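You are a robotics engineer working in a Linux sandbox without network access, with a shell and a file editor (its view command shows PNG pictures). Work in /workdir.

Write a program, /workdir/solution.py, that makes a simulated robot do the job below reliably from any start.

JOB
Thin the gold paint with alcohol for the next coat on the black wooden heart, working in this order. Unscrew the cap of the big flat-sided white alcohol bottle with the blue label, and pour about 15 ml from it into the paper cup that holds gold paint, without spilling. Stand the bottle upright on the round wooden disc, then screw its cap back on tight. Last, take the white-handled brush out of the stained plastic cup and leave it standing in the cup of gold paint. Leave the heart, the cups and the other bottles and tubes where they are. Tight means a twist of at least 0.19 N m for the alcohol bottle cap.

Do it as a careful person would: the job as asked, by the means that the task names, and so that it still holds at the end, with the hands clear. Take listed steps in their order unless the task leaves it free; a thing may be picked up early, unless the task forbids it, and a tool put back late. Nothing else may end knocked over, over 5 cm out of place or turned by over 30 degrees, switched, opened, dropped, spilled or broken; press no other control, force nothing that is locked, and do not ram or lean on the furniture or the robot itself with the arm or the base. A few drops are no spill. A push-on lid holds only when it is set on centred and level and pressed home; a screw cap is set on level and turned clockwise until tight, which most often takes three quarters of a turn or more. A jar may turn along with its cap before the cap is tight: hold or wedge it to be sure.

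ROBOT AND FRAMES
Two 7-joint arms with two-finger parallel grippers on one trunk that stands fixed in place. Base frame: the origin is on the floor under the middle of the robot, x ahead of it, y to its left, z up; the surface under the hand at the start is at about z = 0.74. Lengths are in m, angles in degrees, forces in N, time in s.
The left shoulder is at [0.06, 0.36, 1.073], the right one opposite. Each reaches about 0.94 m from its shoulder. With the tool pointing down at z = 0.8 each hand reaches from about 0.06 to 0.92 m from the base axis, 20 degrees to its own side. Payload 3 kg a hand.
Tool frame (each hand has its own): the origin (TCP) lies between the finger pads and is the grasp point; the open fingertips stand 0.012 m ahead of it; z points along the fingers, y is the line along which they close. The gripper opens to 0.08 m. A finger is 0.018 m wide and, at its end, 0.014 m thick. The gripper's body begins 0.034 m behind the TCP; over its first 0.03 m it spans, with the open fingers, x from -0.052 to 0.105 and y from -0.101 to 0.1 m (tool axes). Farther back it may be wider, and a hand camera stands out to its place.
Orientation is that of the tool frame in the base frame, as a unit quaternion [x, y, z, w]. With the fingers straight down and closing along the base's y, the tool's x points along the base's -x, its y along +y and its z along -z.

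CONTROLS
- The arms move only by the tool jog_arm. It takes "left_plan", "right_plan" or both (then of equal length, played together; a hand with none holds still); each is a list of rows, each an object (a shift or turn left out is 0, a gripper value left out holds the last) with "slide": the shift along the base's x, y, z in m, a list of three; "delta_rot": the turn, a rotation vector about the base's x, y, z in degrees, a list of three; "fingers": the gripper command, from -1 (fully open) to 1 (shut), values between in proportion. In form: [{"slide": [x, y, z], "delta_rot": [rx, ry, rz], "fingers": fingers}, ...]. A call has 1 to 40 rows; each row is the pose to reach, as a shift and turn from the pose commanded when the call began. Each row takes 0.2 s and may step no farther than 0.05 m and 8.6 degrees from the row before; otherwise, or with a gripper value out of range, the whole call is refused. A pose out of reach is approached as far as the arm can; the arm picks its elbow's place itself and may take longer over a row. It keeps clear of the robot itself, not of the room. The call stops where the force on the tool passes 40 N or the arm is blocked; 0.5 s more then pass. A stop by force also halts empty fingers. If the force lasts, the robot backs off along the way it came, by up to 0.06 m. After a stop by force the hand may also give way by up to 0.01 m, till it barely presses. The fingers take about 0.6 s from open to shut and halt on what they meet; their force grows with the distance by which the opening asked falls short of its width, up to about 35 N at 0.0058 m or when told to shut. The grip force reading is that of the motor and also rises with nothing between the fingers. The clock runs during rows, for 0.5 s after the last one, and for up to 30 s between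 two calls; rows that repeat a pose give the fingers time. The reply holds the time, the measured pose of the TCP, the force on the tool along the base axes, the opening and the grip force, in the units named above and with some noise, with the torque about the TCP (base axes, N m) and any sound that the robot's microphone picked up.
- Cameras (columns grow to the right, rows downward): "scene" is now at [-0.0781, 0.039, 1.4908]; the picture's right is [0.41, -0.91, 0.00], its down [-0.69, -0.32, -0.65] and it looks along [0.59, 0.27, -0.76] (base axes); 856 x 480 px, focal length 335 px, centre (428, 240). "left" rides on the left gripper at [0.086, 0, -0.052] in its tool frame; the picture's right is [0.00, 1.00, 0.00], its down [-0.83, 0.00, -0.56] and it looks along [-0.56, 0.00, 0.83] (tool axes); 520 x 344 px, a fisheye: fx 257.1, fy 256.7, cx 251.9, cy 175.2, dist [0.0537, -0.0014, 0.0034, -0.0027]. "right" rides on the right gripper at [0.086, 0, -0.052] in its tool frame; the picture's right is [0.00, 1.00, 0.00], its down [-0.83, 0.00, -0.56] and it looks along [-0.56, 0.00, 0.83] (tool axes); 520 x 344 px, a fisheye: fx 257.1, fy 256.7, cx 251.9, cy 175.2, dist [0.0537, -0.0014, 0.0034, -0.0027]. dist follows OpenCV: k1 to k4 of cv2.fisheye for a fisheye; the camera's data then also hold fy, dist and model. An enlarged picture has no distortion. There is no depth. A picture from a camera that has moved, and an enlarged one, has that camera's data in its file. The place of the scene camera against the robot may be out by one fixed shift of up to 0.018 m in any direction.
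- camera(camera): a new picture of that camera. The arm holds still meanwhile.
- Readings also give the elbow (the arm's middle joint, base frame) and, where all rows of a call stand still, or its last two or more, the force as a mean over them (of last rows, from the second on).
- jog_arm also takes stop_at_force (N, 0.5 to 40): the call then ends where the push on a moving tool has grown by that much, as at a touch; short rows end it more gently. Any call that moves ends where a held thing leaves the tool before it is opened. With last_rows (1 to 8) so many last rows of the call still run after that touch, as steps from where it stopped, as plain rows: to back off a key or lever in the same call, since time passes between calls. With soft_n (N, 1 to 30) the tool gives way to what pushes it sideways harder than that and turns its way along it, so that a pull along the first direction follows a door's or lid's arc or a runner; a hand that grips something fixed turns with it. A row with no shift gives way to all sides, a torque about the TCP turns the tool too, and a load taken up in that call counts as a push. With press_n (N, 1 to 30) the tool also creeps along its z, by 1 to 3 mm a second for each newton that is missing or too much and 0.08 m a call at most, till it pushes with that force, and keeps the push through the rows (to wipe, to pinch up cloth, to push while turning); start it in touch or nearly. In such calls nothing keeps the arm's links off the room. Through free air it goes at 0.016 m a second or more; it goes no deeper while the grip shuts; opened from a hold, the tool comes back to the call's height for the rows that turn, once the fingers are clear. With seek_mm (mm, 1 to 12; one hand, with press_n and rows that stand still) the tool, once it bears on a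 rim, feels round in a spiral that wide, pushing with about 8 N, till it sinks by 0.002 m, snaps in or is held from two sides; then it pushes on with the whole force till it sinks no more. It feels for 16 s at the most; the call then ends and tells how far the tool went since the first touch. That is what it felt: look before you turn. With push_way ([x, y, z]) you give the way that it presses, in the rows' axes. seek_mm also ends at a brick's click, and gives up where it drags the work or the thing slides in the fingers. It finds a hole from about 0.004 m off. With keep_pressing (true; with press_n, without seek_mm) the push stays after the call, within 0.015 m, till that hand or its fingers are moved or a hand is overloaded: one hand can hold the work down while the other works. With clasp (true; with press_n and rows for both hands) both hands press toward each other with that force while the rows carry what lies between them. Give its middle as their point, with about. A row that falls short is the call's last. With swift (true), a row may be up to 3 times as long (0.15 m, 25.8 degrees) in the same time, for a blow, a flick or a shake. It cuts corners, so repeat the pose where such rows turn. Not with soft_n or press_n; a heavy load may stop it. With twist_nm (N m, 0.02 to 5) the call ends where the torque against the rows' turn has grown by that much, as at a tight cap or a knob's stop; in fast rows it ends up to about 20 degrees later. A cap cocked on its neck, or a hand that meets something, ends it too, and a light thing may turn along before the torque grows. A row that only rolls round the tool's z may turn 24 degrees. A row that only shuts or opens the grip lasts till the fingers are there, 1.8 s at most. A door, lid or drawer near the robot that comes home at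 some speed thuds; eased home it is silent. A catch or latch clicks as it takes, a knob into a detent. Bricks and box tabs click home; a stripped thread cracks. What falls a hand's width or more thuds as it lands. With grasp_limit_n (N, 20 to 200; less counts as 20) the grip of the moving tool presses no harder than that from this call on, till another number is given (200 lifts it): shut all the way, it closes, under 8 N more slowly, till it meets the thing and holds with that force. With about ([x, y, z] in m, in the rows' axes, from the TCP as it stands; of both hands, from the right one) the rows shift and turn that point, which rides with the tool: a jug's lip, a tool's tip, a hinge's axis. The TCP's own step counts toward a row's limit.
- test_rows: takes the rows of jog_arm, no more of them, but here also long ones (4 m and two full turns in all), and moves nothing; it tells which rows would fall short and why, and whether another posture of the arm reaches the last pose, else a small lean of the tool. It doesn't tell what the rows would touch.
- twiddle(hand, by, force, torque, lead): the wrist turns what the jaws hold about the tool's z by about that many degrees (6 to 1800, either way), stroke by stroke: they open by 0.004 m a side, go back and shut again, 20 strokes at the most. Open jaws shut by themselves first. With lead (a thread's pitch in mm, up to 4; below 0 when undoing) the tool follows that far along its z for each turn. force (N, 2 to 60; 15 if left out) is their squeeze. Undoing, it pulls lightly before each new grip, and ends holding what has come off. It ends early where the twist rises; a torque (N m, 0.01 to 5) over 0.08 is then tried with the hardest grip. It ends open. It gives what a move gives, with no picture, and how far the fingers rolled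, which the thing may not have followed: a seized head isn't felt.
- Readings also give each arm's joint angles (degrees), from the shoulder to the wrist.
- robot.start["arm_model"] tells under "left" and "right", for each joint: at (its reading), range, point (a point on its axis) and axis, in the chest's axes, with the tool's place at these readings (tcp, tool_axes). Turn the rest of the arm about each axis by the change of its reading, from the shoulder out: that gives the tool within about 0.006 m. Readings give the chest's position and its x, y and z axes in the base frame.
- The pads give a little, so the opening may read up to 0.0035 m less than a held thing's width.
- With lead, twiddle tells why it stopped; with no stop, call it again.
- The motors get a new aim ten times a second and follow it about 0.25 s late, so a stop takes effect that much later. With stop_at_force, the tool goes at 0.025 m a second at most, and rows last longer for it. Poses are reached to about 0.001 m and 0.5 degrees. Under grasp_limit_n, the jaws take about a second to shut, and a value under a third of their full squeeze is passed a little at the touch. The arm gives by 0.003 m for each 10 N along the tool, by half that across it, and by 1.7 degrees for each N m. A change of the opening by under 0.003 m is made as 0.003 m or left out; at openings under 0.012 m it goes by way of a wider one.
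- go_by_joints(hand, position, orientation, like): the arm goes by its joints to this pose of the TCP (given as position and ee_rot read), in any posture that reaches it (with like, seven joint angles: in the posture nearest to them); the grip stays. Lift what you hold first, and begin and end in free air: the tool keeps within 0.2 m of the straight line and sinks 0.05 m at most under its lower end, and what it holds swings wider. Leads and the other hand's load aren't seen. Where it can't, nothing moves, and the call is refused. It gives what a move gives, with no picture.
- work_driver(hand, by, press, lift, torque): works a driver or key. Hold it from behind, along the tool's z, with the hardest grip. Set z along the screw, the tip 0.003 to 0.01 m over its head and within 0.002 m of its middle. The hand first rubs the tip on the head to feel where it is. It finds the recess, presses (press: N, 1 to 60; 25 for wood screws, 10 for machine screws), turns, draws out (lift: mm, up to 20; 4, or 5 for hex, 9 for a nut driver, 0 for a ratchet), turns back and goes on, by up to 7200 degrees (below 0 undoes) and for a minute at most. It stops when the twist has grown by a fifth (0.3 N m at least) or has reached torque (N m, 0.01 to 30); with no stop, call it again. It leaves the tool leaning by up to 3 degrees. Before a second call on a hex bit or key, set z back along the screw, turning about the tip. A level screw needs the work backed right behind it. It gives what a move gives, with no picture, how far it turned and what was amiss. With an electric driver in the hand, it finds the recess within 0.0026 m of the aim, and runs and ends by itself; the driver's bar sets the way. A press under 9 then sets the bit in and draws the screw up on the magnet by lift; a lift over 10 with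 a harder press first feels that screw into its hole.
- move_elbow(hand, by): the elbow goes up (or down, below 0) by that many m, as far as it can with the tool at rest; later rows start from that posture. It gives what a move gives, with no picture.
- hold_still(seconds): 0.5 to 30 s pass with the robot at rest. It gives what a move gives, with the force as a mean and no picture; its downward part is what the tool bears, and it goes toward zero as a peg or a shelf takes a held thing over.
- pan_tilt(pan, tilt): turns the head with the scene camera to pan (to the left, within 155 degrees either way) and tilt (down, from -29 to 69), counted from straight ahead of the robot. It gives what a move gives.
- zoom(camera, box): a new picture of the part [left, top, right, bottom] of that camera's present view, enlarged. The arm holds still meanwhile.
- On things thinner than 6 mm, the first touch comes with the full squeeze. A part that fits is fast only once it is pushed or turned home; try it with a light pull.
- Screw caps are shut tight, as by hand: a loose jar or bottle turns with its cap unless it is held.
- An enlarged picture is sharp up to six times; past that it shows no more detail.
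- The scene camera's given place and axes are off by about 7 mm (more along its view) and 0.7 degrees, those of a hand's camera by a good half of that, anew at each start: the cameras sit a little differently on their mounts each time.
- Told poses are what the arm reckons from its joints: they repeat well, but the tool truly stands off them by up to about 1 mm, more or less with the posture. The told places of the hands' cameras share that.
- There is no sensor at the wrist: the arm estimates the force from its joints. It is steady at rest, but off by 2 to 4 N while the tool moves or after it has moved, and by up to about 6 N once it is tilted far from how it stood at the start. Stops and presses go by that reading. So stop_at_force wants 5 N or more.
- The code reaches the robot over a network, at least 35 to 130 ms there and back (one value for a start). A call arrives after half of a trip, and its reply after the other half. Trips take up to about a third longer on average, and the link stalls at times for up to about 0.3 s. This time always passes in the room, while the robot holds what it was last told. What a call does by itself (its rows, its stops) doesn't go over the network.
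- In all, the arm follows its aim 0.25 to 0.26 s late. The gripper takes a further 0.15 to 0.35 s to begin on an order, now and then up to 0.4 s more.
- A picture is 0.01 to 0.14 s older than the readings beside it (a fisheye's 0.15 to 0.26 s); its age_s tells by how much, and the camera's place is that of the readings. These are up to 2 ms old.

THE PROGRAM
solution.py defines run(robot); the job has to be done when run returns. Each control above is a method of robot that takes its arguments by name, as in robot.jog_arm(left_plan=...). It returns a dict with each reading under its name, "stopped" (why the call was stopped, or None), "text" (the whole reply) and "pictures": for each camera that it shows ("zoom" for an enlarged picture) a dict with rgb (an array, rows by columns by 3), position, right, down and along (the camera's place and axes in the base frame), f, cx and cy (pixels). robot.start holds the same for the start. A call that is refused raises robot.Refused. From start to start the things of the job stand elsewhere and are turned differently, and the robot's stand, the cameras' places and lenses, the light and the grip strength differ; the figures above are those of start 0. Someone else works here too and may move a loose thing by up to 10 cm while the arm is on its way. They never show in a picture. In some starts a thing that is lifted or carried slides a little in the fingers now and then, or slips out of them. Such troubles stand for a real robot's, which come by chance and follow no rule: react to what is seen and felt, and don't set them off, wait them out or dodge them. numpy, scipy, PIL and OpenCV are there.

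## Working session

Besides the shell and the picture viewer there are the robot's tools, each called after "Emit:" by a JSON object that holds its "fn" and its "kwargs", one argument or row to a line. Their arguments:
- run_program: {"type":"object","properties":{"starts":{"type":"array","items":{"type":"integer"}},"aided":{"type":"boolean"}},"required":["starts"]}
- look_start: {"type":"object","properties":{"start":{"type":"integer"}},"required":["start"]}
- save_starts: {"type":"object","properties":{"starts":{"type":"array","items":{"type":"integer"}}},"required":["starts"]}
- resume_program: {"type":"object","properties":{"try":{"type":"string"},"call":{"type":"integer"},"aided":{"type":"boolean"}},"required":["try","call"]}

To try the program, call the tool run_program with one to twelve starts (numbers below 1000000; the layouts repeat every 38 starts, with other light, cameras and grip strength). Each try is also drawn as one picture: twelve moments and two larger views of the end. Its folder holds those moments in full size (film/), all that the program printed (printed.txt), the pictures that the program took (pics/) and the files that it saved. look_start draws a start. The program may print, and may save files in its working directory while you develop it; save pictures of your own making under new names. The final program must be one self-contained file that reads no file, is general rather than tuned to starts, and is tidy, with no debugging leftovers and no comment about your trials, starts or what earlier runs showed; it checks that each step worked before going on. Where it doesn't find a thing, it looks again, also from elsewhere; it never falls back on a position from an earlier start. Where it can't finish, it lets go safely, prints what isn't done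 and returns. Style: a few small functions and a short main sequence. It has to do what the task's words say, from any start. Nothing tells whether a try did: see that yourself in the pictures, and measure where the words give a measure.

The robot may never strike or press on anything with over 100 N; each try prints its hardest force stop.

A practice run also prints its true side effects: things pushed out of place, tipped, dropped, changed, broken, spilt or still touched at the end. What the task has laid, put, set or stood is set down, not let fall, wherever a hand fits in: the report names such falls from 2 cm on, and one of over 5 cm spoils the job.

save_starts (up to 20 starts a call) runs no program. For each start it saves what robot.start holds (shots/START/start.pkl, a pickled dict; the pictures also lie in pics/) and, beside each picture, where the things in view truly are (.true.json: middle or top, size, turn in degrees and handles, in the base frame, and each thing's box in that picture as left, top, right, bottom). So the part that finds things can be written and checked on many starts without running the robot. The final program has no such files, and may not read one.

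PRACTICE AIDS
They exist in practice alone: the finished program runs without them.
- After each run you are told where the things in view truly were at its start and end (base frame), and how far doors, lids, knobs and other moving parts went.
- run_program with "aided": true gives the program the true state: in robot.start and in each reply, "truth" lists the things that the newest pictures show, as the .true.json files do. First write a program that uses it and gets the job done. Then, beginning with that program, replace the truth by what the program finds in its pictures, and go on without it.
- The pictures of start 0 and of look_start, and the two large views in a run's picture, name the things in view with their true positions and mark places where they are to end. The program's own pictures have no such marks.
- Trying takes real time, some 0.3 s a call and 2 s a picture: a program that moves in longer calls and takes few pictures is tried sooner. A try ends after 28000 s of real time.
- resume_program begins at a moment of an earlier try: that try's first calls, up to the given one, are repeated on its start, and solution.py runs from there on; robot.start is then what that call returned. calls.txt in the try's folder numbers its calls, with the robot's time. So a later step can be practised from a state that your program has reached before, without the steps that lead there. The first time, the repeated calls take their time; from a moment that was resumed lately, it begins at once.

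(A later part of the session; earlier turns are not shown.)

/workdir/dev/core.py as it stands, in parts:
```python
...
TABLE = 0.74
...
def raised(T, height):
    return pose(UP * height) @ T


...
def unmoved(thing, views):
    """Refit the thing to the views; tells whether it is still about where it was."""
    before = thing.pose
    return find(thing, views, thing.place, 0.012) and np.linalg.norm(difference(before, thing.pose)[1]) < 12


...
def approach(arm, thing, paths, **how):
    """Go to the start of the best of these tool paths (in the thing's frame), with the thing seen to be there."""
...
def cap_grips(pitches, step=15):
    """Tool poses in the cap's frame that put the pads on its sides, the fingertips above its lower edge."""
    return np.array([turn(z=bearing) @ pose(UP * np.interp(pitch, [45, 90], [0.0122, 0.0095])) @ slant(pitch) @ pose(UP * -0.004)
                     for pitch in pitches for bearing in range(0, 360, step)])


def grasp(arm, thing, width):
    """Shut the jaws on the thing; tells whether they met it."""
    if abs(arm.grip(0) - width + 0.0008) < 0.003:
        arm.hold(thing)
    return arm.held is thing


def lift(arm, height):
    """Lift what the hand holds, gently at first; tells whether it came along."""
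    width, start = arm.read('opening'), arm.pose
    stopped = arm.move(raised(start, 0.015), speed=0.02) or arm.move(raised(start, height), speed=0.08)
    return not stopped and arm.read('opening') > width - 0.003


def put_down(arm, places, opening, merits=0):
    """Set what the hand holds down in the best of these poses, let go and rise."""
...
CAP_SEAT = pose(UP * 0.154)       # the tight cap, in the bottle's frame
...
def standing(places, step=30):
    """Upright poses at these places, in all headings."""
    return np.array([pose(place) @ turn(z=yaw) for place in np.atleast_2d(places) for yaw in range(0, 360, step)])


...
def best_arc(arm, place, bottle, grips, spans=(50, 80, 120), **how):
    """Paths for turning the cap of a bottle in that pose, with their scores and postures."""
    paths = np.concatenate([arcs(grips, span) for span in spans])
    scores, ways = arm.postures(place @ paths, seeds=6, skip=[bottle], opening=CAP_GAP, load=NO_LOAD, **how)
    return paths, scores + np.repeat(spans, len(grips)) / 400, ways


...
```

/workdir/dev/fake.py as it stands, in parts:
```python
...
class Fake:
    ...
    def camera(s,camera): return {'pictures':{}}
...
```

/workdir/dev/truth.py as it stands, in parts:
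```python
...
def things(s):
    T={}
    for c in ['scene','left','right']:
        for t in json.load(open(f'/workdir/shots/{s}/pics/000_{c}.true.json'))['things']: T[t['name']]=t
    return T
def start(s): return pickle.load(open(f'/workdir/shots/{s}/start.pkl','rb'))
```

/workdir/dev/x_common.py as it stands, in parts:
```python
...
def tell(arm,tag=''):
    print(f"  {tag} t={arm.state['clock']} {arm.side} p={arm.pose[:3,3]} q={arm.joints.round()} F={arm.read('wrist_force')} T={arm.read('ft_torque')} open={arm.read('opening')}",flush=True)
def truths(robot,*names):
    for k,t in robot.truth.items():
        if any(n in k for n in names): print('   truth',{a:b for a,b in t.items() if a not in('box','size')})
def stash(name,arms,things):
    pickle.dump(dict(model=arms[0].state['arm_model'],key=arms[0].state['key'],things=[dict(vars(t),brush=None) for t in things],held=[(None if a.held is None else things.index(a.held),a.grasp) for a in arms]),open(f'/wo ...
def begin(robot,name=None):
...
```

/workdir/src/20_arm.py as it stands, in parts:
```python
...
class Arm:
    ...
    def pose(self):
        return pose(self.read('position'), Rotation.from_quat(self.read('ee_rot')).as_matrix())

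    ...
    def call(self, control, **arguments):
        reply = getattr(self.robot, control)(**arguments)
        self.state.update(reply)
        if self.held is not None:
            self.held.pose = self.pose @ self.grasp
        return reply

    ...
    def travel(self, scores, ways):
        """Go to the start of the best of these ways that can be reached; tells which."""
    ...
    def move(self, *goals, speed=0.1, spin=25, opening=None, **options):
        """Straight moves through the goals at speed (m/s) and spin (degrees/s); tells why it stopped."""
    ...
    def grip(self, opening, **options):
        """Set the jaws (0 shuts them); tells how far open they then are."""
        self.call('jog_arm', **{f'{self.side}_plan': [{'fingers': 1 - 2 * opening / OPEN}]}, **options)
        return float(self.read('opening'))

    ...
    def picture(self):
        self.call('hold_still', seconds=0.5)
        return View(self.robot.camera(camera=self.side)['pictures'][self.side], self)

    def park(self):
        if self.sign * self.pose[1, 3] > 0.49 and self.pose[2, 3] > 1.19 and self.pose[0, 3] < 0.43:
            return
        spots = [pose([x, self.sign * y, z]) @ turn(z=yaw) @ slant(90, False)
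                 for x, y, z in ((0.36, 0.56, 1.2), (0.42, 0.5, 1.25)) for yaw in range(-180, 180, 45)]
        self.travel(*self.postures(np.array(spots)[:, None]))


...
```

```bash
cd /workdir; cat src/40_handling.py src/50_open.py; cat dev/x_common.py dev/x_1.py dev/harness.py dev/build.sh
```

```text
# ---------------------------------------------------------------- looking, picking up and putting down

def search(thing, arms):
    """Look from above for a thing that is not where it was: near there first, then farther round."""
    centre = thing.place + UP * thing.circle[1]
    for reach, slopes, reaches in ((0.13, (65, 85), (0.3, 0.4)), (0.2, (50, 65, 80), (0.36, 0.46)), (0.45, (55, 75), (0.5,))):
        arm, (scores, ways) = max(((arm, arm.vantages(centre, slopes=slopes, reaches=reaches)) for arm in arms),
                                  key=lambda choice: choice[1][0].max())
        views = []
        for _ in range(3):
            if np.isfinite(scores).any():
                arm.travel(scores, ways)
                views.append(arm.picture())
                eyes = (arm.forward(ways[:, 0])[0] @ CAMERA)[:, :3, 3]
                scores[np.linalg.norm(eyes - views[-1].eye, axis=1) < 0.12] = -np.inf
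        if views and find(thing, views, centre, reach):
            return arm.room.erase(thing)
    raise Trouble(f'the {thing.name} is nowhere to be seen')


def unmoved(thing, views):
    """Refit the thing to the views; tells whether it is still about where it was."""
    before = thing.pose
    return find(thing, views, thing.place, 0.012) and np.linalg.norm(difference(before, thing.pose)[1]) < 12


def idle(arm):
    """This arm and the other one, as far as their hands are empty; this one at least."""
    return [arm] if arm.other.held else [arm, arm.other]


def approach(arm, thing, paths, **how):
    """Go to the start of the best of these tool paths (in the thing's frame), with the thing seen to be there."""
    for _ in range(4):
        i = arm.travel(*arm.postures(thing.pose @ paths, skip=[thing], **how))
        if unmoved(thing, [arm.picture()]):
            return thing.pose @ paths[i]
        search(thing, idle(arm))
        if not arm.other.held:
            arm.other.park()
    raise Trouble(f'the {thing.name} does not stay in its place')


def from_above(tools, height=0.06):
    """Paths that come straight down to each of these tool poses."""
    return np.stack([raised(tools, height), tools], 1)


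def cap_grips(pitches, step=15):
    """Tool poses in the cap's frame that put the pads on its sides, the fingertips above its lower edge."""
    return np.array([turn(z=bearing) @ pose(UP * np.interp(pitch, [45, 90], [0.0122, 0.0095])) @ slant(pitch) @ pose(UP * -0.004)
                     for pitch in pitches for bearing in range(0, 360, step)])


def grasp(arm, thing, width):
    """Shut the jaws on the thing; tells whether they met it."""
    if abs(arm.grip(0) - width + 0.0008) < 0.003:
        arm.hold(thing)
    return arm.held is thing


def lift(arm, height):
    """Lift what the hand holds, gently at first; tells whether it came along."""
    width, start = arm.read('opening'), arm.pose
    stopped = arm.move(raised(start, 0.015), speed=0.02) or arm.move(raised(start, height), speed=0.08)
    return not stopped and arm.read('opening') > width - 0.003


def put_down(arm, places, opening, merits=0):
    """Set what the hand holds down in the best of these poses, let go and rise."""
    thing, paths = arm.held, from_above(places @ np.linalg.inv(arm.grasp))
    scores, ways = arm.postures(paths, opening=opening)
    i = arm.travel(scores + merits, ways)
    arm.move(raised(paths[i, 1], 0.02), speed=0.06)
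    if not arm.lower(0.03):
        raise Trouble(f'the {thing.name} meets no table')
    arm.release(opening)
    thing.pose = places[i]
    arm.move(paths[i, 0])


# ---------------------------------------------------------------- the bottle and its cap

CAP_SEAT = pose(UP * 0.154)       # the tight cap, in the bottle's frame
# The tool that holds the bottle by its flat sides, likewise: below the cap, or steeper for a long reach.
LOW_HOLD = pose([-0.024, 0, 0.084]) @ slant(30, False)
STEEP_HOLD = pose([-0.024, 0, 0.103]) @ slant(45, False)
FLIPS = np.array([np.eye(4), turn(z=180)])
CAP_GAP = 0.038                   # the jaws' opening between two strokes


def standing(places, step=30):
    """Upright poses at these places, in all headings."""
    return np.array([pose(place) @ turn(z=yaw) for place in np.atleast_2d(places) for yaw in range(0, 360, step)])


def hold_path(hold):
    """Before the bottle, on it, and lifting it."""
    return np.array([pose([-0.06, 0, 0.035]) @ hold, hold, raised(hold, 0.08)])


def arcs(grips, span):
    """Paths in the bottle's frame: down to each grip (cap's frame), clockwise through span degrees, and up."""
    turns = [CAP_SEAT @ turn(z=-angle) @ grips for angle in np.linspace(0, span, 7)]
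    return np.stack([raised(turns[0], 0.06), *turns, raised(turns[-1], 0.06)], 1)


def best_arc(arm, place, bottle, grips, spans=(50, 80, 120), **how):
    """Paths for turning the cap of a bottle in that pose, with their scores and postures."""
    paths = np.concatenate([arcs(grips, span) for span in spans])
    scores, ways = arm.postures(place @ paths, seeds=6, skip=[bottle], opening=CAP_GAP, load=NO_LOAD, **how)
    return paths, scores + np.repeat(spans, len(grips)) / 400, ways


def workplaces(pourer, hold, bottle, places, count=16):
    """For the bottle in each pose: its merit for being opened and taken up, and the arm that steadies it."""
    def reach(arm, hold):
        return arm.postures(places[:, None] @ hold_path(hold), skip=[bottle], opening=OPEN)
    taken, merits, holders = reach(pourer, hold)[0], np.full(len(places), -np.inf), [pourer] * len(places)
    for holder in (pourer,) if hold is LOW_HOLD else (pourer, pourer.other):
        scores, ways = reach(holder, LOW_HOLD)
        scores = np.minimum(scores, taken)
        for i in ranked(scores, count):
            turning = best_arc(holder.other, places[i], bottle, cap_grips((90, 65, 45), 30), [50], partner=holder.bulk(ways[i, :2]))
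            if min(scores[i], turning[1].max()) > merits[i]:
                merits[i], holders[i] = min(scores[i], turning[1].max()), holder
    return merits, holders


import sys,time,pickle,glob; sys.path.insert(0,'/workdir/dev'); from harness import Logged
np.set_printoptions(precision=4,suppress=True,linewidth=160)
def load_survey(arms,things,key):
    for f in glob.glob('/workdir/dev/cache/*.pkl'):
        c=pickle.load(open(f,'rb'))
        if np.abs(np.array(c['key'])-key).max()<0.0003: break
    else: return False
    room=arms[0].room
    for a in arms: a.mount=c['mounts'][a.side]
    for t in room.things:
        if type(t).__name__ in c['poses']: t.pose=c['poses'][type(t).__name__]
    room.points,room.white,room.paper,room.known=c['points'].astype(float),c['white'],c['paper'],c['known']; room.set_height(c['height'])
    return True
def tell(arm,tag=''):
    print(f"  {tag} t={arm.state['clock']} {arm.side} p={arm.pose[:3,3]} q={arm.joints.round()} F={arm.read('wrist_force')} T={arm.read('ft_torque')} open={arm.read('opening')}",flush=True)
def truths(robot,*names):
    for k,t in robot.truth.items():
        if any(n in k for n in names): print('   truth',{a:b for a,b in t.items() if a not in('box','size')})
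def stash(name,arms,things):
    pickle.dump(dict(model=arms[0].state['arm_model'],key=arms[0].state['key'],things=[dict(vars(t),brush=None) for t in things],held=[(None if a.held is None else things.index(a.held),a.grasp) for a in arms]),open(f'/workdir/dev/cache/{name}.stash','wb'))
def begin(robot,name=None):
    robot=Logged(robot); state=dict(robot.start); room=Room(); st=None
    if name: st=pickle.load(open(f'/workdir/dev/cache/{name}.stash','rb')); state['arm_model']=st['model']; state['key']=st['key']
    else: state['key']=robot.start['pictures']['left']['position']
    R,L=arms=[Arm(robot,state,s,room) for s in('right','left')]; L.other,R.other=R,L
    brush=Brush(); things=[Bottle(),Cup(),Disc(),Tumbler(brush),brush,Cap()]; room.things=things[:5]
    assert load_survey(arms,things,state['key'])
    if st:
        for t,v in zip(things,st['things']): vars(t).update({a:b for a,b in v.items() if a!='brush'})
        for a,(i,g) in zip(arms,st['held']): a.held=None if i is None else things[i]; a.grasp=g
    return robot,arms,things
def run(robot):
    robot,arms,things=begin(robot); R,L=arms; bottle,cup,disc,tumbler,brush,cap=things
    R.park(); L.park()
    make_ready(L,bottle); tell(L,'ready'); print(bottle.place)
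    R.grip(0.05)
    assert take_hold(L,bottle); tell(L,'held'); print(bottle.place); truths(robot,'alcohol')
    unscrew(L,bottle,cap); tell(R,'off')
    R.picture(); truths(robot,'alcohol')
    R.park()
    print('lift',lift(L,0.08)); bottle.floor=TABLE+0.006
    places=standing(disc.place+0.006*UP,15); paths=from_above(places@np.linalg.inv(L.grasp))
    i=L.travel(*L.postures(paths,skip=[disc])); L.move(raised(paths[i,1],0.02),speed=0.06); print('lower',L.lower(0.03)); tell(L,'down'); print(bottle.place)
    L.release(OPEN); bottle.pose=places[i]; L.move(bottle.pose@HOLD_PATH[0],speed=0.06); L.park()
    paths=from_above(bottle.pose@CAP_SEAT@standing([0,0,0.005])@np.linalg.inv(R.grasp),0.05)
    paths=np.concatenate([paths]+[bottle.pose@turn(z=-a)@np.linalg.inv(bottle.pose)@paths[:,1:] for a in(30,60,90,120)],1)
    i=R.travel(*R.postures(paths,skip=[bottle])); tell(R,'over'); v=R.picture(); v.enlarged(R.pose[:3,3]-0.02*UP,0.045); truths(robot,'alcohol','blank')
    stash('a51',arms,things)
import json,time,numpy as np
class Logged:
    def __init__(s,robot):
        s._r=robot; s.start=robot.start; s.Refused=robot.Refused; s._f=open('log.jsonl','w'); s._t=time.time(); s.truth={}
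        s._w('start',{},robot.start)
    def _w(s,name,k,r):
        for t in r.get('truth') or []: s.truth[t['name']]=t
        s._f.write(json.dumps({'name':name,'wall':round(time.time()-s._t,1),'args':k,'r':{a:b for a,b in r.items() if a not in('pictures','text')},'tail':r.get('text','').split('head pan')[-1][-300:]},default=lambda o:np.asarray(o).tolist())+'\n'); s._f.flush()
    def __getattr__(s,name):
        def f(**k):
            try: r=getattr(s._r,name)(**k)
            except s.Refused as e:
                print('  REFUSED',name,str(e)[:200]); s._w(name,k,{'refused':str(e)}); raise
            s._w(name,k,r)
            if r.get('stopped'): print('  stopped:',name,r['stopped'][:150])
            return r
        return f
#!/bin/bash
# build.sh [extra.py] : solution.py = src/*.py + extra
cd /workdir; cat src/[0-9]*.py > dev/core.py; cat dev/core.py $1 > solution.py; python3 -m py_compile solution.py && wc -l solution.py
```

View /workdir/start0/pics/000_scene.png

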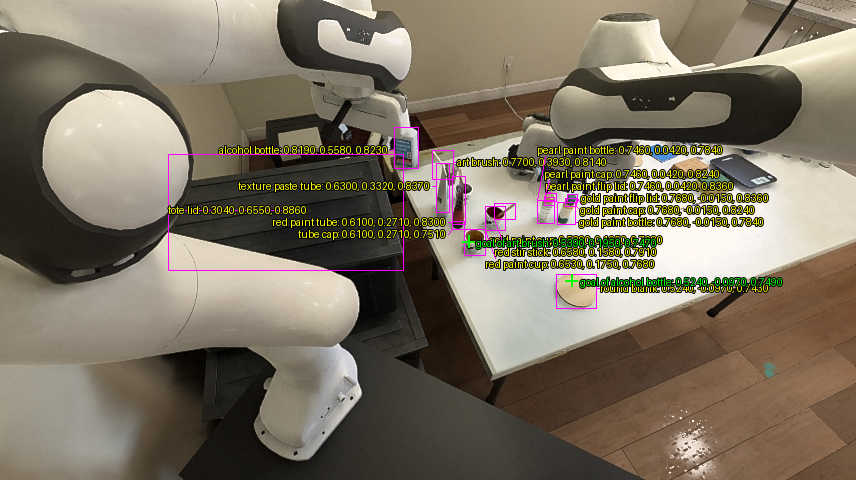

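```bash
cd /workdir; sed -n '/the bottle and its cap/,$p' runs/014_start51/solution.py | head -120; cat dev/t_plan.py dev/fake.py dev/world.py; cat dev/t_p5.py
```

```text
from world import *
import fake,core,time
def setup(n):
    room,T=synthetic(n); T['tumbler'].brush=T['brush']
    robot=fake.Fake(n); state=dict(robot.start)
    R,L=arms=[Arm(robot,state,s,room) for s in('right','left')]; L.other,R.other=R,L
    return robot,room,T,arms
core.unmoved=lambda t,v:True
core.grasp=lambda arm,t,w:(arm.grip(w),arm.hold(t),True)[2]
core.Arm.lower=lambda s,d:(s.move(raised(s.pose,-(d-0.01))),True)[1]
core.Arm.picture=lambda s:None
LIP=np.array([0.011,0,0.166])
def tipped(cup,bearing,spare,tilt):
    foot=np.interp(tilt,[0,25,55],[0.14,0.09,0.015])+spare
    h=max(0.086+spare/2,foot+0.166*np.cos(np.radians(tilt))+0.027*np.sin(np.radians(tilt)))
    return pose(cup.place+UP*h)@turn(z=bearing)@pose([-0.008,0,0])@turn(y=tilt)@pose(-LIP)
if __name__=='__main__':
  for n in map(int,sys.argv[1:]):
    t=time.time(); robot,room,T,arms=setup(n); b=T['bottle']
    for a in arms: a.park()
    out=f'{n}: '; sc=[]
    for a in arms:
        opts=list(itertools.product(range(0,360,15),(0,0.02,0.04,0.07,0.11)))
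        P=np.array([[tipped(T['cup'],be,sp,ti)@HOLD for ti in (0,15,30,45,58,72,86,100)] for be,sp in opts])
        s,w=a.postures(P,seeds=6,skip=[b],opening=0.051,load=b.carried(np.linalg.inv(HOLD)))
        s2=s-8*np.array(opts)[:,1]; i=s2.argmax()
        pl=standing(T['disc'].place+0.006*UP,15); sd,_=a.postures(pl[:,None]@HOLD_PATH[[2,1,0]],skip=[b,T['disc']])
        out+=f'{a.side[0]} pour {np.isfinite(s).sum()} best {s[i]:.2f} {opts[i]} disc {np.isfinite(sd).sum()} {sd.max():.2f} | '; sc.append(min(s2.max(),sd.max()))
    print(out,f'{time.time()-t:.0f}s',flush=True)
def setup2(n):
    """cached real map"""
    robot,room,T,arms=setup(n%38); c=pickle.load(open(f'/workdir/dev/cache/{n}.pkl','rb'))
    room.points,room.white,room.paper,room.known=c['points'].astype(float),c['white'],c['paper'],c['known']; room.set_height(c['height'])
    return robot,room,T,arms
import sys; sys.path.insert(0,'/workdir/dev')
import numpy as np, core, truth
from scipy.spatial.transform import Rotation
class Fake:
    """kinematic stand-in for the robot"""
    class Refused(Exception): pass
    def __init__(s,n):
        s.start=truth.start(n); s.st={k:v for k,v in s.start.items() if k!='pictures'}
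        s.arms={h:core.Arm(None,s.st,h,None) for h in('left','right')}; s.n=0
    def _set(s,h,q):
        T=s.arms[h].forward(q)[0][0]
        s.st[h+'_joint angles']=q.tolist(); s.st[h+'_position']=T[:3,3].tolist(); s.st[h+'_ee_rot']=Rotation.from_matrix(T[:3,:3]).as_quat().tolist()
    def go_by_joints(s,hand,position,orientation,like):
        s._set(hand,np.array(like)); s.st['clock']+=1.5; s.n+=1; return dict(s.st,stopped=None)
    def jog_arm(s,left_plan=None,right_plan=None,**k):
        for h,pl in(('left',left_plan),('right',right_plan)):
            if not pl: continue
            a=s.arms[h]; T0=a.pose; q=a.joints[None]
            for r in pl:
                G=core.pose(T0[:3,3]+r.get('slide',[0,0,0]),core.turn(*r.get('delta_rot',[0,0,0]))[:3,:3]@T0[:3,:3])
                q,ok=a.inverse(G[None],q)
                if 'fingers' in r: s.st[h+'_opening']=(1-r['fingers'])*0.04
            if not ok[0]: print('   fake: fell short')
            s._set(h,q[0]); s.st['clock']+=0.2*len(pl)+0.5
        s.n+=1
        return dict(s.st,stopped=None)
    def camera(s,camera): return {'pictures':{}}
def _cam(s,camera):
    p=dict(s.start['pictures'][camera]); T=s.arms[camera].pose@core.CAMERA
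    p.update(position=T[:3,3],right=T[:3,0],down=T[:3,1],along=T[:3,2]); return {'pictures':{camera:p}}
Fake.camera=_cam
Fake.hold_still=lambda s,seconds: dict(s.st,stopped=None)
from t_fit import *
def stand(n):
    """table frame -> base frame of layout n"""
    b=truth.things(n%38)['art brush']; a=round((b['yaw']-179)/45)*45
    return pose([*b['centre'][:2],0])@turn(z=a)
def all_things(n):
    T=true_things(n); S=stand(n)
    T['brush']=Brush(S@pose([0,-0.040,0.7447])@turn(x=-30)); T['tumbler']=Tumbler(T['brush']); T['tumbler'].pose=S@pose([0,-0.026,TABLE]); return T
def synthetic(n):
    W=np.load('/workdir/dev/world.npz'); room=Room(); T=all_things(n); room.things=list(T.values())
    P=apply(np.linalg.inv(stand(n)),Room.CELLS.reshape(-1,3)); ij=((P[:,:2]-W['o'])/0.003).round().astype(int).clip(0,len(W['h'])-1)
    h=W['h'][ij[:,0],ij[:,1]].reshape(room.paper.shape); room.paper=W['p'][ij[:,0],ij[:,1]].reshape(room.paper.shape)
    room.set_height(h); return room,T
if __name__=='__main__':
    o=np.array([-1.1,-1.2]); g=np.stack(np.broadcast_arrays(o[0]+np.arange(700)[:,None]*0.003,o[1]+np.arange(700)*0.003,TABLE),-1)
    H=[];PP=[]
    for d in sorted(glob.glob('/workdir/runs/012_*')):
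        n=int(d.split('start')[-1]); V,arms=cached(d); room=Room(); room.things=list(all_things(n).values()); st=[V[i:i+3] for i in range(0,len(V),3)]; room.survey(st)
        B=apply(stand(n),g); ij=room.index(B).round().astype(int)[...,:2].clip(0,len(room.paper)-1)
        ok=(sights(st,Room.CELLS+0.18*UP)>1.5)[ij[...,0],ij[...,1]]&(B[...,0]>0.2)
        H.append(np.where(ok,room.height[ij[...,0],ij[...,1]],np.nan)); PP.append(room.paper[ij[...,0],ij[...,1]]); print(d,flush=True)
    h=np.nan_to_num(np.nanpercentile(H,65,axis=0),nan=TABLE); p=np.mean(PP,0)>0.3
    np.savez('world.npz',h=h,p=p&(h<TABLE+0.014),o=o)
from t_plan import *
ims=[]
for n in map(int,sys.argv[2:]):
    robot,room,T,arms=(setup2 if n>37 else setup)(n); b=T['bottle']; R,L=arms
    for a in arms: a.park()
    places=standing(room.spots(0.07,[b]))
    for H in arms:
        im=cv2.resize(draw(room),None,fx=2,fy=2,interpolation=cv2.INTER_NEAREST)
        def px(p): i=room.index(p); return (int((len(room.paper)-1-i[1])*4),int((len(room.paper)-1-i[0]-40)*4))
        s,w=H.postures(places[:,None]@hold_path(LOW_HOLD),skip=[b],opening=OPEN,seeds=30)
        st=R.postures(places[:,None]@hold_path(STEEP_HOLD),skip=[b],opening=OPEN)[0]
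        ok=0
        for i in ranked(s):
            o=best_arc(H.other,places[i],b,cap_grips((90,65,45),30),[50],partner=H.bulk(w[i,:2]))[1].max()
            p=places[i][:3,3]; both=np.isfinite(st[i]) or np.isfinite(st[i//12*12+(i+6)%12])
            cv2.line(im,px(p),px(p-0.018*places[i][:3,0]),(0,0,255) if o<0 else (255,0,0) if both else (0,160,0),2); ok+=o>0
        print(n,H.side,np.isfinite(s).sum(),ok,flush=True)
        ims.append(im[150:850,300:1100])
mont(ims,4,sys.argv[1],0.6)
```

```bash
cd /workdir; cat dev/mont.py dev/t_map.py dev/truth.py dev/t_fit.py | head -120; sed -n '/^def make_ready/,/^import sys/p' runs/014_start51/solution.py; grep -n "def fetch" -A28 runs/014_start51/solution.py
```

```text
import sys, cv2, numpy as np
def mont(ims, cols, out, scale=1.0):
    h=max(i.shape[0] for i in ims); w=max(i.shape[1] for i in ims)
    rows=(len(ims)+cols-1)//cols
    M=np.zeros((rows*h,cols*w,3),np.uint8)
    for k,i in enumerate(ims):
        r,c=divmod(k,cols); M[r*h:r*h+i.shape[0],c*w:c*w+i.shape[1]]=i
    if scale!=1: M=cv2.resize(M,None,fx=scale,fy=scale,interpolation=cv2.INTER_AREA if scale<1 else cv2.INTER_CUBIC)
    cv2.imwrite(out,M)
if __name__=='__main__':
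    out=sys.argv[1]; cols=int(sys.argv[2]); sc=float(sys.argv[3])
    mont([cv2.imread(f) for f in sys.argv[4:]],cols,out,sc)
import sys; sys.path.insert(0,'/workdir/dev')
from replay import *; from core import *; from mont import mont; import time,pickle,os
def cached(d,room=None):
    V,arms=views(d,room,last=47); f=d+'/mount.pkl'
    if os.path.exists(f):
        for a,m in zip(arms,pickle.load(open(f,'rb'))): a.mount=m
    else:
        calibrate(V[::3],arms); pickle.dump([a.mount for a in arms],open(f,'wb'))
    return V,arms
_st=core.stereo
def stereo_cached(views):
    f=views[0].file[:-4]+'.cloud.npy'
    if not os.path.exists(f): np.save(f,_st(views).astype(np.float32))
    return np.load(f).astype(float)
core.stereo=stereo_cached
def draw(room):
    im=cv2.applyColorMap(np.clip((room.height-0.72)/0.28*255,0,255).astype(np.uint8),cv2.COLORMAP_TURBO)
    im[room.paper]=230
    return cv2.resize(im[::-1,::-1][40:270],None,fx=2,fy=2,interpolation=cv2.INTER_NEAREST)
if __name__=='__main__':
    ims=[]
    for d in sys.argv[1:]:
        t=time.time(); V,arms=cached(d); t1=time.time()
        room=Room(); room.survey([V[i:i+3] for i in range(0,len(V),3)]); print(d,t1-t,time.time()-t1)
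        ims.append(draw(room))
    mont(ims,3,'/workdir/dev/m0.png')
import json,pickle,glob,numpy as np
def things(s):
    T={}
    for c in ['scene','left','right']:
        for t in json.load(open(f'/workdir/shots/{s}/pics/000_{c}.true.json'))['things']: T[t['name']]=t
    return T
def start(s): return pickle.load(open(f'/workdir/shots/{s}/start.pkl','rb'))
from t_map import *
def true_things(n):
    T=truth.things(n%38); out={}
    for k,c,name in(('disc',Disc,'round blank'),('cup',Cup,'gold paint cup'),('bottle',Bottle,'alcohol bottle')):
        t=T[name]; out[k]=c(pose([*t['centre'][:2],TABLE])@turn(z=t['yaw']*(k=='bottle')))
    return out
def overlay(v,th,size=200,half=None,found=True):
    pts,nor,edge,w,scale=th.edges(v,0.002); pix=v.project(apply(th.pose,pts))
    if len(pix)<3: return np.zeros((size,size,3),np.uint8)
    c=(pix.max(0)+pix.min(0))/2; half=half or np.ptp(pix,axis=0).max()*0.65; k=size/2/half
    M=np.array([[k,0,size/2-k*c[0]],[0,k,size/2-k*c[1]]]); im=cv2.warpAffine(show(v),M,(size,size),flags=cv2.INTER_CUBIC)
    for p in pix: cv2.circle(im,tuple(((p*k+M[:,2])*16).astype(int)),14,(0,200,0),-1,cv2.LINE_AA,4)
    return im
if __name__=='__main__':
  for d in sys.argv[1:]:
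    V,arms=cached(d); n=int(d.split('start')[-1]); print(d)
    for a in arms:
        print(' ',a.side,'mount',a.mount[:3,3]*1000,end=' ')
        for k,th in true_things(n).items():
            p0=th.place.copy(); U=[v for v in V if v.arm is a and np.linalg.norm(v.eye[:2]-p0[:2])<0.4]
            s=th.fit(U,0.008,free=list(th.free)+[2]) if U else 0
            print(k,len(U),round(s,2),np.round((th.place-p0)*1000,1),end=' ')
        print()
def make_ready(holder, bottle):
    """See to it that the bottle stands where this hand can hold it and the other one can open it."""
    for _ in range(5):
        if workplaces(holder, bottle, bottle.pose @ FLIPS)[0].max() > 0.5:
            return
        places = standing(holder.room.spots(0.09, [bottle]))
        merits = workplaces(holder, bottle, places)[0]
        fetch([holder, holder.other], bottle, places[ranked(merits)], merits[ranked(merits)])
    raise Trouble('the bottle does not get to a place where it can be opened')


def take_hold(holder, bottle):
    """Grip the standing bottle's body, with the other hand over its top; tells whether the bottle was there."""
    helper, places = holder.other, bottle.pose @ FLIPS
    holder.grip(OPEN)
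    i = holder.travel(*workplaces(holder, bottle, places))
    bottle.pose = places[i]
    ahead = holder.postures((bottle.pose @ HOLD_PATH)[None], start=holder.joints, need=0, skip=[bottle])[1][0, :2]
    helper.travel(*over_cap(helper, bottle.pose, bottle, holder.bulk(ahead)))
    if not unmoved(bottle, [helper.picture()]):
        return False
    holder.move(*bottle.pose @ HOLD_PATH[:2], speed=0.06)
    return grasp(holder, bottle, 0.051)


def unscrew(holder, bottle, cap):
    """Twist the cap off the bottle that this hand holds."""
    opener = holder.other
    bottle.fit([opener.picture()], 0.004)
    holder.hold(bottle)
    grips = bottle.pose @ CAP_SEAT @ cap_grips([90], 2)
    grip = min(grips, key=lambda tool: np.abs(tool - opener.pose)[:3, :3].sum())
    opener.move(raised(grip, 0.05), grip, speed=0.05)
    for _ in range(3):
        reply = opener.call('twiddle', hand=opener.side, by=-900, force=30, torque=1.0, lead=-3)
        if 'come off' in reply['text'] and opener.read('opening') < 0.032:
            break
    else:
        raise Trouble('the cap does not come off')
    cap.pose = pose(opener.pose[:3, 3] - UP * 0.0135)
    opener.hold(cap)
    if not lift(opener, 0.06):
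        raise Trouble('the cap was lost')
    bottle.parts = Bottle.OPEN


import sys,time,pickle,glob; sys.path.insert(0,'/workdir/dev'); from harness import Logged
1024:def fetch(arms, bottle, places, merits):
1025-    """Carry the bottle by its cap to the best of these poses that a hand can give it."""
1026-    grips = CAP_SEAT @ cap_grips((90, 65, 45))
1027-    paths = np.stack([raised(grips, height) for height in (0.06, 0, 0.06, 0.13, 0.2)], 1)
1028-    places, merits = (places[:, None] @ FLIPS).reshape(-1, 4, 4), np.repeat(merits, 2)
1029-    choices = []
1030-    for arm in arms:
1031-        scores = arm.postures(bottle.pose @ paths, skip=[bottle], opening=0.05)[0]
1032-        for i in ranked(scores, 10):
1033-            ends = arm.postures(from_above(places @ grips[i]), seeds=4, skip=[bottle], opening=0.05)[0]
1034-            choices.append((min(scores[i], np.minimum(ends, merits).max()) + 0.1 * scores[i], arm, i))
1035-    choices = sorted((choice for choice in choices if np.isfinite(choice[0])), key=lambda choice: -choice[0])
1036-    if not choices:
1037-        raise Trouble('no hand can fetch the bottle')
1038-    arm = choices[0][1]
1039-    arm.grip(0.05)
1040-    above, grip, *_ = approach(arm, bottle, paths[[i for _, owner, i in choices if owner is arm][:4]])
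1041-    arm.move(above, grip, speed=0.06)
1042-    if grasp(arm, bottle, 0.029) and lift(arm, 0.2):
1043-        put_down(arm, places, 0.05, merits)
1044-    else:
1045-        arm.release(0.05)
1046-        arm.move(raised(arm.pose, 0.05))
1047-    arm.park()
1048-
1049-
1050-def make_ready(holder, bottle):
1051-    """See to it that the bottle stands where this hand can hold it and the other one can open it."""
1052-    for _ in range(5):
```

```bash
cd /workdir/dev; python3 -c "
import truth,numpy as np
for n in range(38):
    t=truth.things(n); s=truth.start(n)
    b=t['alcohol bottle']; c=t['gold paint cup'] if 'gold paint cup' in t else None
    print(n,[round(v,3) for v in b['centre'][:2]],b['yaw'],'cup',None if c is None else [round(v,3) for v in c['centre'][:2]],'disc',[round(v,3) for v in t['round blank']['centre'][:2]],'brush',[round(v,3) for v in t['art brush']['centre'][:2]],t['art brush']['yaw'])
print(list(t))
"
```

```text
0 [0.819, 0.558] -83.0 cup [0.539, 0.195] disc [0.524, -0.097] brush [0.77, 0.393] -136.0
1 [0.92, -0.088] 9.0 cup [0.508, 0.054] disc [0.482, -0.206] brush [0.872, 0.083] 179.0
2 [0.931, 0.199] 1.0 cup [0.436, 0.094] disc [0.402, -0.007] brush [0.822, 0.233] 179.0
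3 [0.308, -0.517] 111.0 cup [0.736, -0.527] disc [0.912, -0.22] brush [0.478, -0.433] -1.0
4 [0.915, -0.087] -150.0 cup [0.486, 0.043] disc [0.377, -0.312] brush [0.822, 0.033] 179.0
5 [0.936, 0.164] -101.0 cup [0.719, -0.009] disc [0.261, -0.014] brush [0.822, 0.133] 179.0
6 [0.935, 0.211] 151.0 cup [0.485, 0.001] disc [0.288, 0.115] brush [0.822, 0.133] 179.0
7 [0.964, 0.301] -77.0 cup [0.54, 0.312] disc [0.375, -0.102] brush [0.822, 0.233] 179.0
8 [0.955, 0.423] -8.0 cup [0.672, 0.002] disc [0.361, 0.009] brush [0.77, 0.393] -136.0
9 [0.933, 0.157] -65.0 cup [0.664, 0.104] disc [0.236, 0.026] brush [0.822, 0.233] 179.0
10 [0.906, -0.068] -148.0 cup [0.479, -0.064] disc [0.25, -0.166] brush [0.822, 0.083] 179.0
11 [0.819, 0.005] 124.0 cup [0.485, 0.066] disc [0.292, -0.032] brush [0.872, 0.133] 179.0
12 [0.948, 0.221] 156.0 cup [0.818, -0.014] disc [0.296, 0.155] brush [0.872, 0.133] 179.0
13 [0.93, 0.114] 92.0 cup [0.499, 0.133] disc [0.35, -0.15] brush [0.822, 0.133] 179.0
14 [0.821, -0.009] 15.0 cup [0.561, 0.223] disc [0.451, 0.162] brush [0.872, 0.133] 179.0
15 [0.914, 0.07] 148.0 cup [0.787, 0.017] disc [0.27, -0.056] brush [0.822, 0.133] 179.0
16 [0.894, -0.021] 76.0 cup [0.495, 0.041] disc [0.386, -0.145] brush [0.822, 0.133] 179.0
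17 [0.237, -0.344] 101.0 cup [0.49, -0.324] disc [0.91, -0.36] brush [0.428, -0.483] -1.0
18 [0.955, 0.228] 30.0 cup [0.726, 0.116] disc [0.427, 0.229] brush [0.822, 0.233] 179.0
19 [0.872, 0.204] 90.0 cup [0.512, 0.179] disc [0.255, -0.141] brush [0.822, 0.133] 179.0
20 [0.894, -0.029] 7.0 cup [0.426, 0.087] disc [0.41, -0.087] brush [0.822, 0.083] 179.0
21 [0.914, 0.084] -28.0 cup [0.497, -0.025] disc [0.338, 0.179] brush [0.822, 0.133] 179.0
22 [0.966, -0.392] 119.0 cup [0.686, -0.406] disc [0.319, -0.363] brush [0.822, -0.267] 179.0
23 [0.796, 0.039] 161.0 cup [0.773, 0.285] disc [0.269, 0.159] brush [0.822, 0.183] 179.0
24 [0.946, 0.244] -96.0 cup [0.759, 0.086] disc [0.41, -0.055] brush [0.822, 0.233] 179.0
25 [0.929, 0.196] -148.0 cup [0.705, -0.001] disc [0.231, 0.115] brush [0.822, 0.133] 179.0
26 [0.349, -0.261] 124.0 cup [0.539, -0.278] disc [0.905, -0.105] brush [0.478, -0.433] -1.0
27 [0.863, 0.549] 116.0 cup [0.498, 0.255] disc [0.508, -0.13] brush [0.77, 0.393] -136.0
28 [0.965, 0.324] 155.0 cup [0.515, 0.32] disc [0.297, 0.194] brush [0.822, 0.233] 179.0
29 [0.946, -0.217] 4.0 cup [0.52, 0.003] disc [0.288, -0.187] brush [0.822, -0.067] 179.0
30 [0.931, -0.125] -100.0 cup [0.676, -0.101] disc [0.294, -0.269] brush [0.822, 0.033] 179.0
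31 [0.959, 0.249] 70.0 cup [0.848, 0.093] disc [0.248, 0.151] brush [0.822, 0.233] 179.0
32 [0.955, 0.227] -172.0 cup [0.534, 0.293] disc [0.232, 0.104] brush [0.822, 0.233] 179.0
33 [0.907, 0.496] -95.0 cup [0.518, 0.308] disc [0.47, -0.078] brush [0.77, 0.464] -136.0
34 [0.939, 0.149] 6.0 cup [0.779, -0.003] disc [0.269, -0.066] brush [0.822, 0.133] 179.0
35 [0.963, 0.322] -95.0 cup [0.46, 0.395] disc [0.247, 0.266] brush [0.823, 0.433] 179.0
36 [0.393, -0.381] -42.0 cup [0.844, -0.378] disc [0.945, -0.329] brush [0.528, -0.383] -1.0
37 [0.348, -0.221] -130.0 cup [0.527, -0.216] disc [0.956, -0.221] brush [0.528, -0.383] -1.0
['alcohol bottle', 'gold paint cup', 'round blank', 'art brush', 'alcohol bottle cap', 'painted heart', 'stained cup', 'portion cup', 'texture paste tube', 'silver stir stick', 'silver paint cup', 'red paint tube', 'tube cap', 'pearl paint flip lid']
```

```bash
cd /workdir/dev; python3 mont.py /tmp/maps.png 4 0.6 cache/38.png cache/41.png cache/43.png cache/46.png cache/47.png cache/51.png cache/55.png cache/61.png cache/64.png cache/69.png cache/74.png cache/75.png; python3 -c "
import cv2; print(cv2.imread('/tmp/maps.png').shape)"; ls ../runs/014_start51 ../runs/014_start51/pics ../runs/010_start13 ../runs/010_start13/pics | head -120
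```

```text
(828, 1541, 3)
../runs/010_start13:
calls.txt
film
film.png
log.jsonl
pics
printed.txt
solution.py

../runs/010_start13/pics:
079_right.json
079_right.png
088_left.json
088_left.png
089_zoom.json
089_zoom.png
092_zoom.json
092_zoom.png
094_zoom.json
094_zoom.png
096_zoom.json
096_zoom.png
098_zoom.json
098_zoom.png
101_zoom.json
101_zoom.png
103_zoom.json
103_zoom.png
105_zoom.json
105_zoom.png
107_zoom.json
107_zoom.png
109_zoom.json
109_zoom.png
111_zoom.json
111_zoom.png
114_zoom.json
114_zoom.png
116_zoom.json
116_zoom.png
118_zoom.json
118_zoom.png
120_zoom.json
120_zoom.png
122_zoom.json
122_zoom.png
124_zoom.json
124_zoom.png

../runs/014_start51:
calls.txt
film
film.png
log.jsonl
pics
printed.txt
solution.py

../runs/014_start51/pics:
000_left.json
000_left.png
000_right.json
000_right.png
000_scene.json
000_scene.png
013_left.json
013_left.png
042_right.json
042_right.png
061_right.json
061_right.png
065_right.json
065_right.png
068_right.json
068_right.png
072_right.json
072_right.png
077_right.json
077_right.png
080_right.json
080_right.png
085_right.json
085_right.png
089_right.json
089_right.png
092_right.json
092_right.png
112_right.json
112_right.png
141_right.json
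141_right.png
```

View /tmp/maps.png

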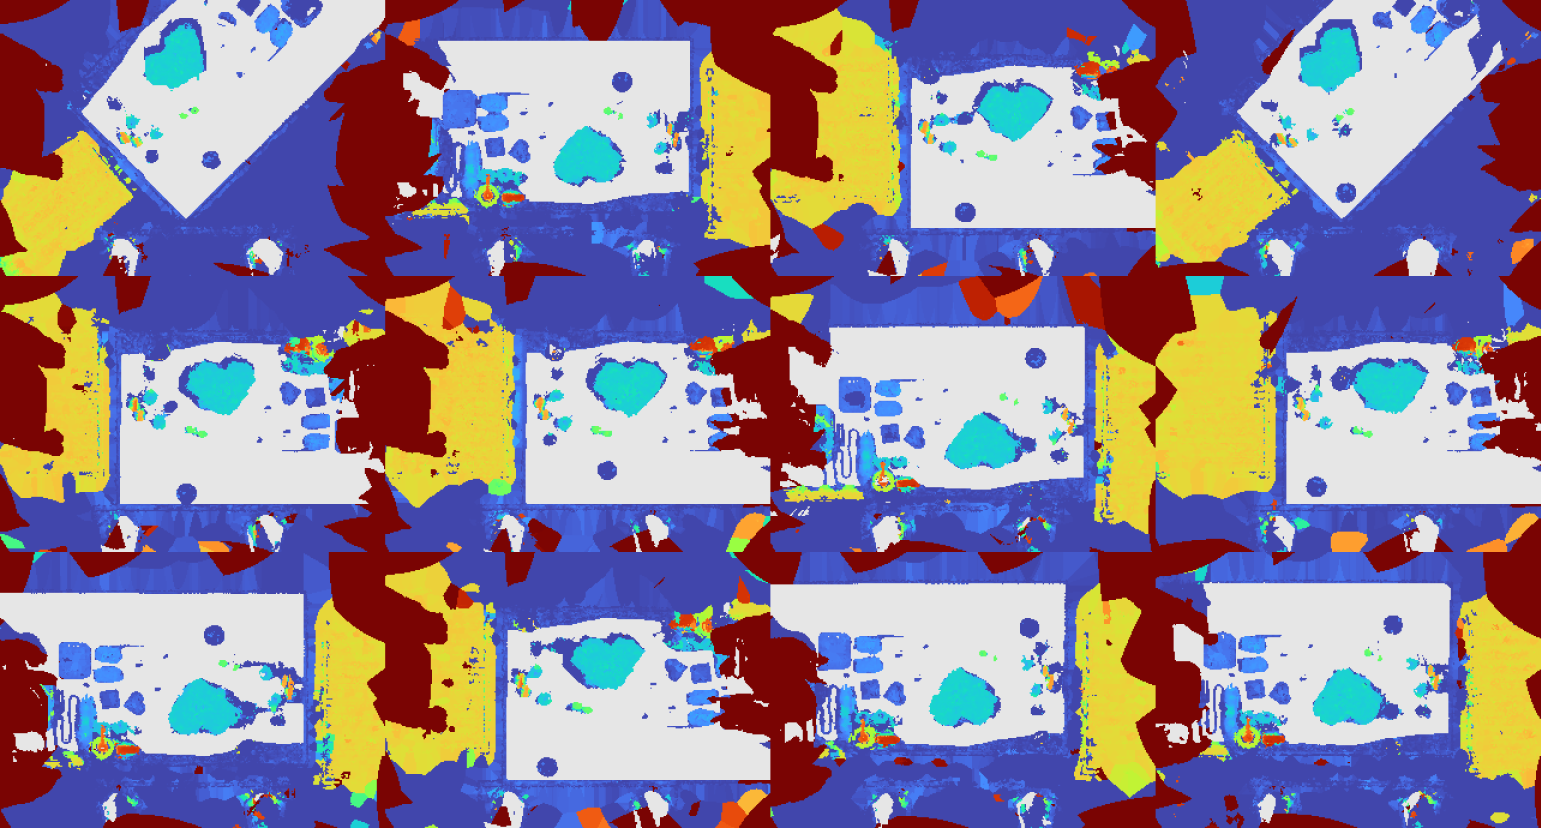

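```bash
cd /workdir; cat > dev/x_2.py <<'EOF'
def show(robot,arm,tag):
    tell(arm,tag); robot.camera(camera=arm.side); truths(robot,'alcohol')
def run(robot):
    robot,arms,things=begin(robot); R,L=arms; bottle,cup,disc,tumbler,brush,cap=things
    R.park(); L.park()
    grips = CAP_SEAT @ cap_grips((90, 65, 45))
    paths = np.stack([raised(grips, height) for height in (0.06, 0, 0.06, 0.13, 0.2)], 1)
    L.grip(0.05)
    above,grip,*_=approach(L,bottle,paths,opening=0.05)
    L.move(above,grip,speed=0.06)
    assert grasp(L,bottle,0.029) and lift(L,0.2)
    put_down(L,standing([[0.40,0.0,TABLE]]),0.05)
    paths,scores,ways=best_arc(L,bottle.pose,bottle,cap_grips((90,)),[120])
    paths=paths[:,::-1]; i=L.travel(scores,ways[:,::-1])
    print(unmoved(bottle,[L.picture()]),bottle.place); truths(robot,'alcohol')
    P=bottle.pose@paths[i]
    L.move(P[0],P[1],speed=0.05); print(L.grip(0)); show(robot,L,'gripped')
    stash('b51',arms,things)
    for press in (10,20,29):
        r=L.call('jog_arm',left_plan=[{}]*10,press_n=press); tell(L,f'press {press}')
        r=L.call('jog_arm',left_plan=[{'delta_rot':[0,0,a]} for a in np.linspace(2,30,15)],press_n=press,keep_pressing=True); print(r['text'][-300:])
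        show(robot,L,'turned')
EOF
cat dev/x_common.py dev/x_2.py > /tmp/x.py; dev/build.sh /tmp/x.py
```

```text
1097 solution.py
```

Emit:
{"fn": "run_program", "kwargs": {
  "starts": [51],
  "aided": true
}}

```text
start 51: the program ran to its end; ended at 70 s after 40 calls; force stops 0; side effects: alcohol bottle/cap is still touched; picture: runs/015_start51/film.png
truly, at the start (base frame, m): alcohol bottle middle [0.93, 0.114, 0.823], turned 92.0 degrees; gold paint cup middle [0.499, 0.133, 0.768], turned 99.0 degrees; round blank middle [0.35, -0.15, 0.743], turned -14.0 degrees; art brush middle [0.822, 0.133, 0.814], turned 179.0 degrees; gold paint flip lid middle [0.532, -0.154, 0.836], turned to -0.0 degrees (shut 0.0, open 150.0); pearl paint flip lid middle [0.557, -0.098, 0.836], turned to -0.0 degrees (shut 0.0, open 150.0); gold paint cap middle [0.532, -0.154, 0.824], turned -1.0 degrees; pearl paint cap middle [0.557, -0.098, 0.824], turned -5.0 degrees; gold paint bottle middle [0.532, -0.154, 0.784], turned -1.0 degrees; pearl paint bottle middle [0.557, -0.098, 0.784], turned -5.0 degrees; red paint tube middle [0.623, 0.16, 0.83], turned 173.0 degrees; texture paste tube middle [0.68, 0.189, 0.837], turned 169.0 degrees; red stir stick middle [0.577, 0.046, 0.791], turned -20.0 degrees; portion cup middle [0.694, -0.17, 0.766], turned 161.0 degrees; tube cap middle [0.623, 0.16, 0.751], turned 173.0 degrees; red paint cup middle [0.585, 0.061, 0.768], turned -6.0 degrees
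truly, at the end (base frame, m): alcohol bottle middle [0.399, -0.006, 0.823], turned -151.0 degrees; gold paint cup middle [0.499, 0.133, 0.768], turned 99.0 degrees; round blank middle [0.35, -0.15, 0.743], turned -14.0 degrees; art brush middle [0.822, 0.133, 0.814], turned 179.0 degrees; alcohol bottle cap middle [0.399, -0.006, 0.902], turned -150.0 degrees; pearl paint flip lid middle [0.557, -0.098, 0.836], turned to -0.0 degrees (shut 0.0, open 150.0); pearl paint cap middle [0.557, -0.098, 0.824], turned -5.0 degrees; gold paint flip lid middle [0.532, -0.154, 0.836], turned to -0.0 degrees (shut 0.0, open 150.0); gold paint cap middle [0.532, -0.154, 0.824], turned -1.0 degrees; red stir stick middle [0.577, 0.046, 0.791], turned -20.0 degrees; pearl paint bottle middle [0.557, -0.098, 0.784], turned -5.0 degrees; gold paint bottle middle [0.532, -0.154, 0.784], turned -1.0 degrees; red paint cup middle [0.585, 0.061, 0.768], turned -6.0 degrees; red paint tube middle [0.623, 0.16, 0.83], turned 173.0 degrees; tube cap middle [0.623, 0.16, 0.751], turned 173.0 degrees; texture paste tube middle [0.68, 0.189, 0.837], turned 169.0 degrees
truly, parts that move: gold paint flip lid turns from 0 (shut) to 150 (open) degrees: -0 at the start, -0 to -0 on the way, -0 at the end; pearl paint flip lid turns from 0 (shut) to 150 (open) degrees: -0 at the start, -0 to -0 on the way, -0 at the end; box lid turns from 0 (shut) to 170 (open) degrees: -0 at the start, -0 to -0 on the way, -0 at the end
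=[ 0.3982 -0.0018  0.9073] q=[  22.    7.   25.  138.   -5.   36. -155.] F=[-3.   1.8 10.7] T=[0.12 0.2  0.03] open=0.028
oint angles: [-1.0, -31.6, -14.7, 122.1, -7.5, 88.7, 31.7]
right_elbow: [-0.038, -0.379, 1.384]
left joints allow a turn about the tool's z of: [80.0, -250.0]
chest position: [-0.0001, -0.0002, 1.0729]
chest axes: [[1.0, 0.0, 0.0001], [0.0, 1.0, 0.0], [-0.0001, 0.0, 1.0]]
head pan, tilt: [8.7, 45.8]
  turned t=57.6 left p=[ 0.3987 -0.0023  0.9072] q=[  24.    7.   23.  138.   -4.   36. -126.] F=[1.9 0.6 9.6] T=[ 0.    0.36 -0.17] open=0.028
   truth {'name': 'alcohol bottle', 'centre': [0.396, -0.003, 0.823], 'yaw': 151.0, 'tilt': 0, 'foot_top_z': [0.74, 0.906]}
   truth {'name': 'alcohol bottle cap', 'centre': [0.396, -0.003, 0.902], 'yaw': 151.0, 'tilt': 0, 'foot_top_z': [0.894, 0.91]}
  press 20 t=60.3 left p=[ 0.3991 -0.0027  0.907 ] q=[  24.    7.   23.  138.   -4.   36. -125.] F=[-1.5  3.8 21.7] T=[ 0.07  0.43 -0.13] open=0.028
int angles: [-1.0, -31.6, -14.7, 122.1, -7.5, 88.7, 31.7]
right_elbow: [-0.038, -0.379, 1.384]
left joints allow a turn about the tool's z of: [150.0, -220.0]
chest position: [-0.0003, -0.0002, 1.0729]
chest axes: [[1.0, 0.0, 0.0003], [0.0, 1.0, 0.0], [-0.0003, 0.0, 1.0]]
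head pan, tilt: [8.7, 45.8]
  turned t=64.0 left p=[ 0.3997 -0.0033  0.9071] q=[ 26.   7.  20. 138.  -4.  36. -96.] F=[-1.5  1.4 20.1] T=[-0.14  0.37 -0.07] open=0.028
   truth {'name': 'alcohol bottle', 'centre': [0.397, -0.004, 0.823], 'yaw': 180.0, 'tilt': 0, 'foot_top_z': [0.74, 0.906]}
   truth {'name': 'alcohol bottle cap', 'centre': [0.397, -0.004, 0.902], 'yaw': -180.0, 'tilt': 0, 'foot_top_z': [0.894, 0.91]}
  press 29 t=66.6 left p=[ 0.3998 -0.0037  0.9071] q=[ 26.   7.  20. 138.  -4.  36. -96.] F=[-3.8  3.5 29.2] T=[-0.08  0.39  0.  ] open=0.028
int angles: [-1.1, -31.6, -14.7, 122.1, -7.5, 88.7, 31.7]
right_elbow: [-0.038, -0.379, 1.384]
left joints allow a turn about the tool's z of: [180.0, -190.0]
chest position: [-0.0004, -0.0002, 1.0729]
chest axes: [[1.0, 0.0, 0.0004], [0.0, 1.0, 0.0], [-0.0004, 0.0, 1.0]]
head pan, tilt: [8.7, 45.8]
  turned t=70.2 left p=[ 0.4008 -0.0042  0.907 ] q=[ 29.   7.  18. 138.  -4.  35. -67.] F=[ 0.3 -1.  27.7] T=[ 0.09  0.43 -0.1 ] open=0.028
   truth {'name': 'alcohol bottle', 'centre': [0.399, -0.006, 0.823], 'yaw': -151.0, 'tilt': 0, 'foot_top_z': [0.74, 0.906]}
   truth {'name': 'alcohol bottle cap', 'centre': [0.399, -0.006, 0.902], 'yaw': -150.0, 'tilt': 0, 'foot_top_z': [0.894, 0.909]}
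```

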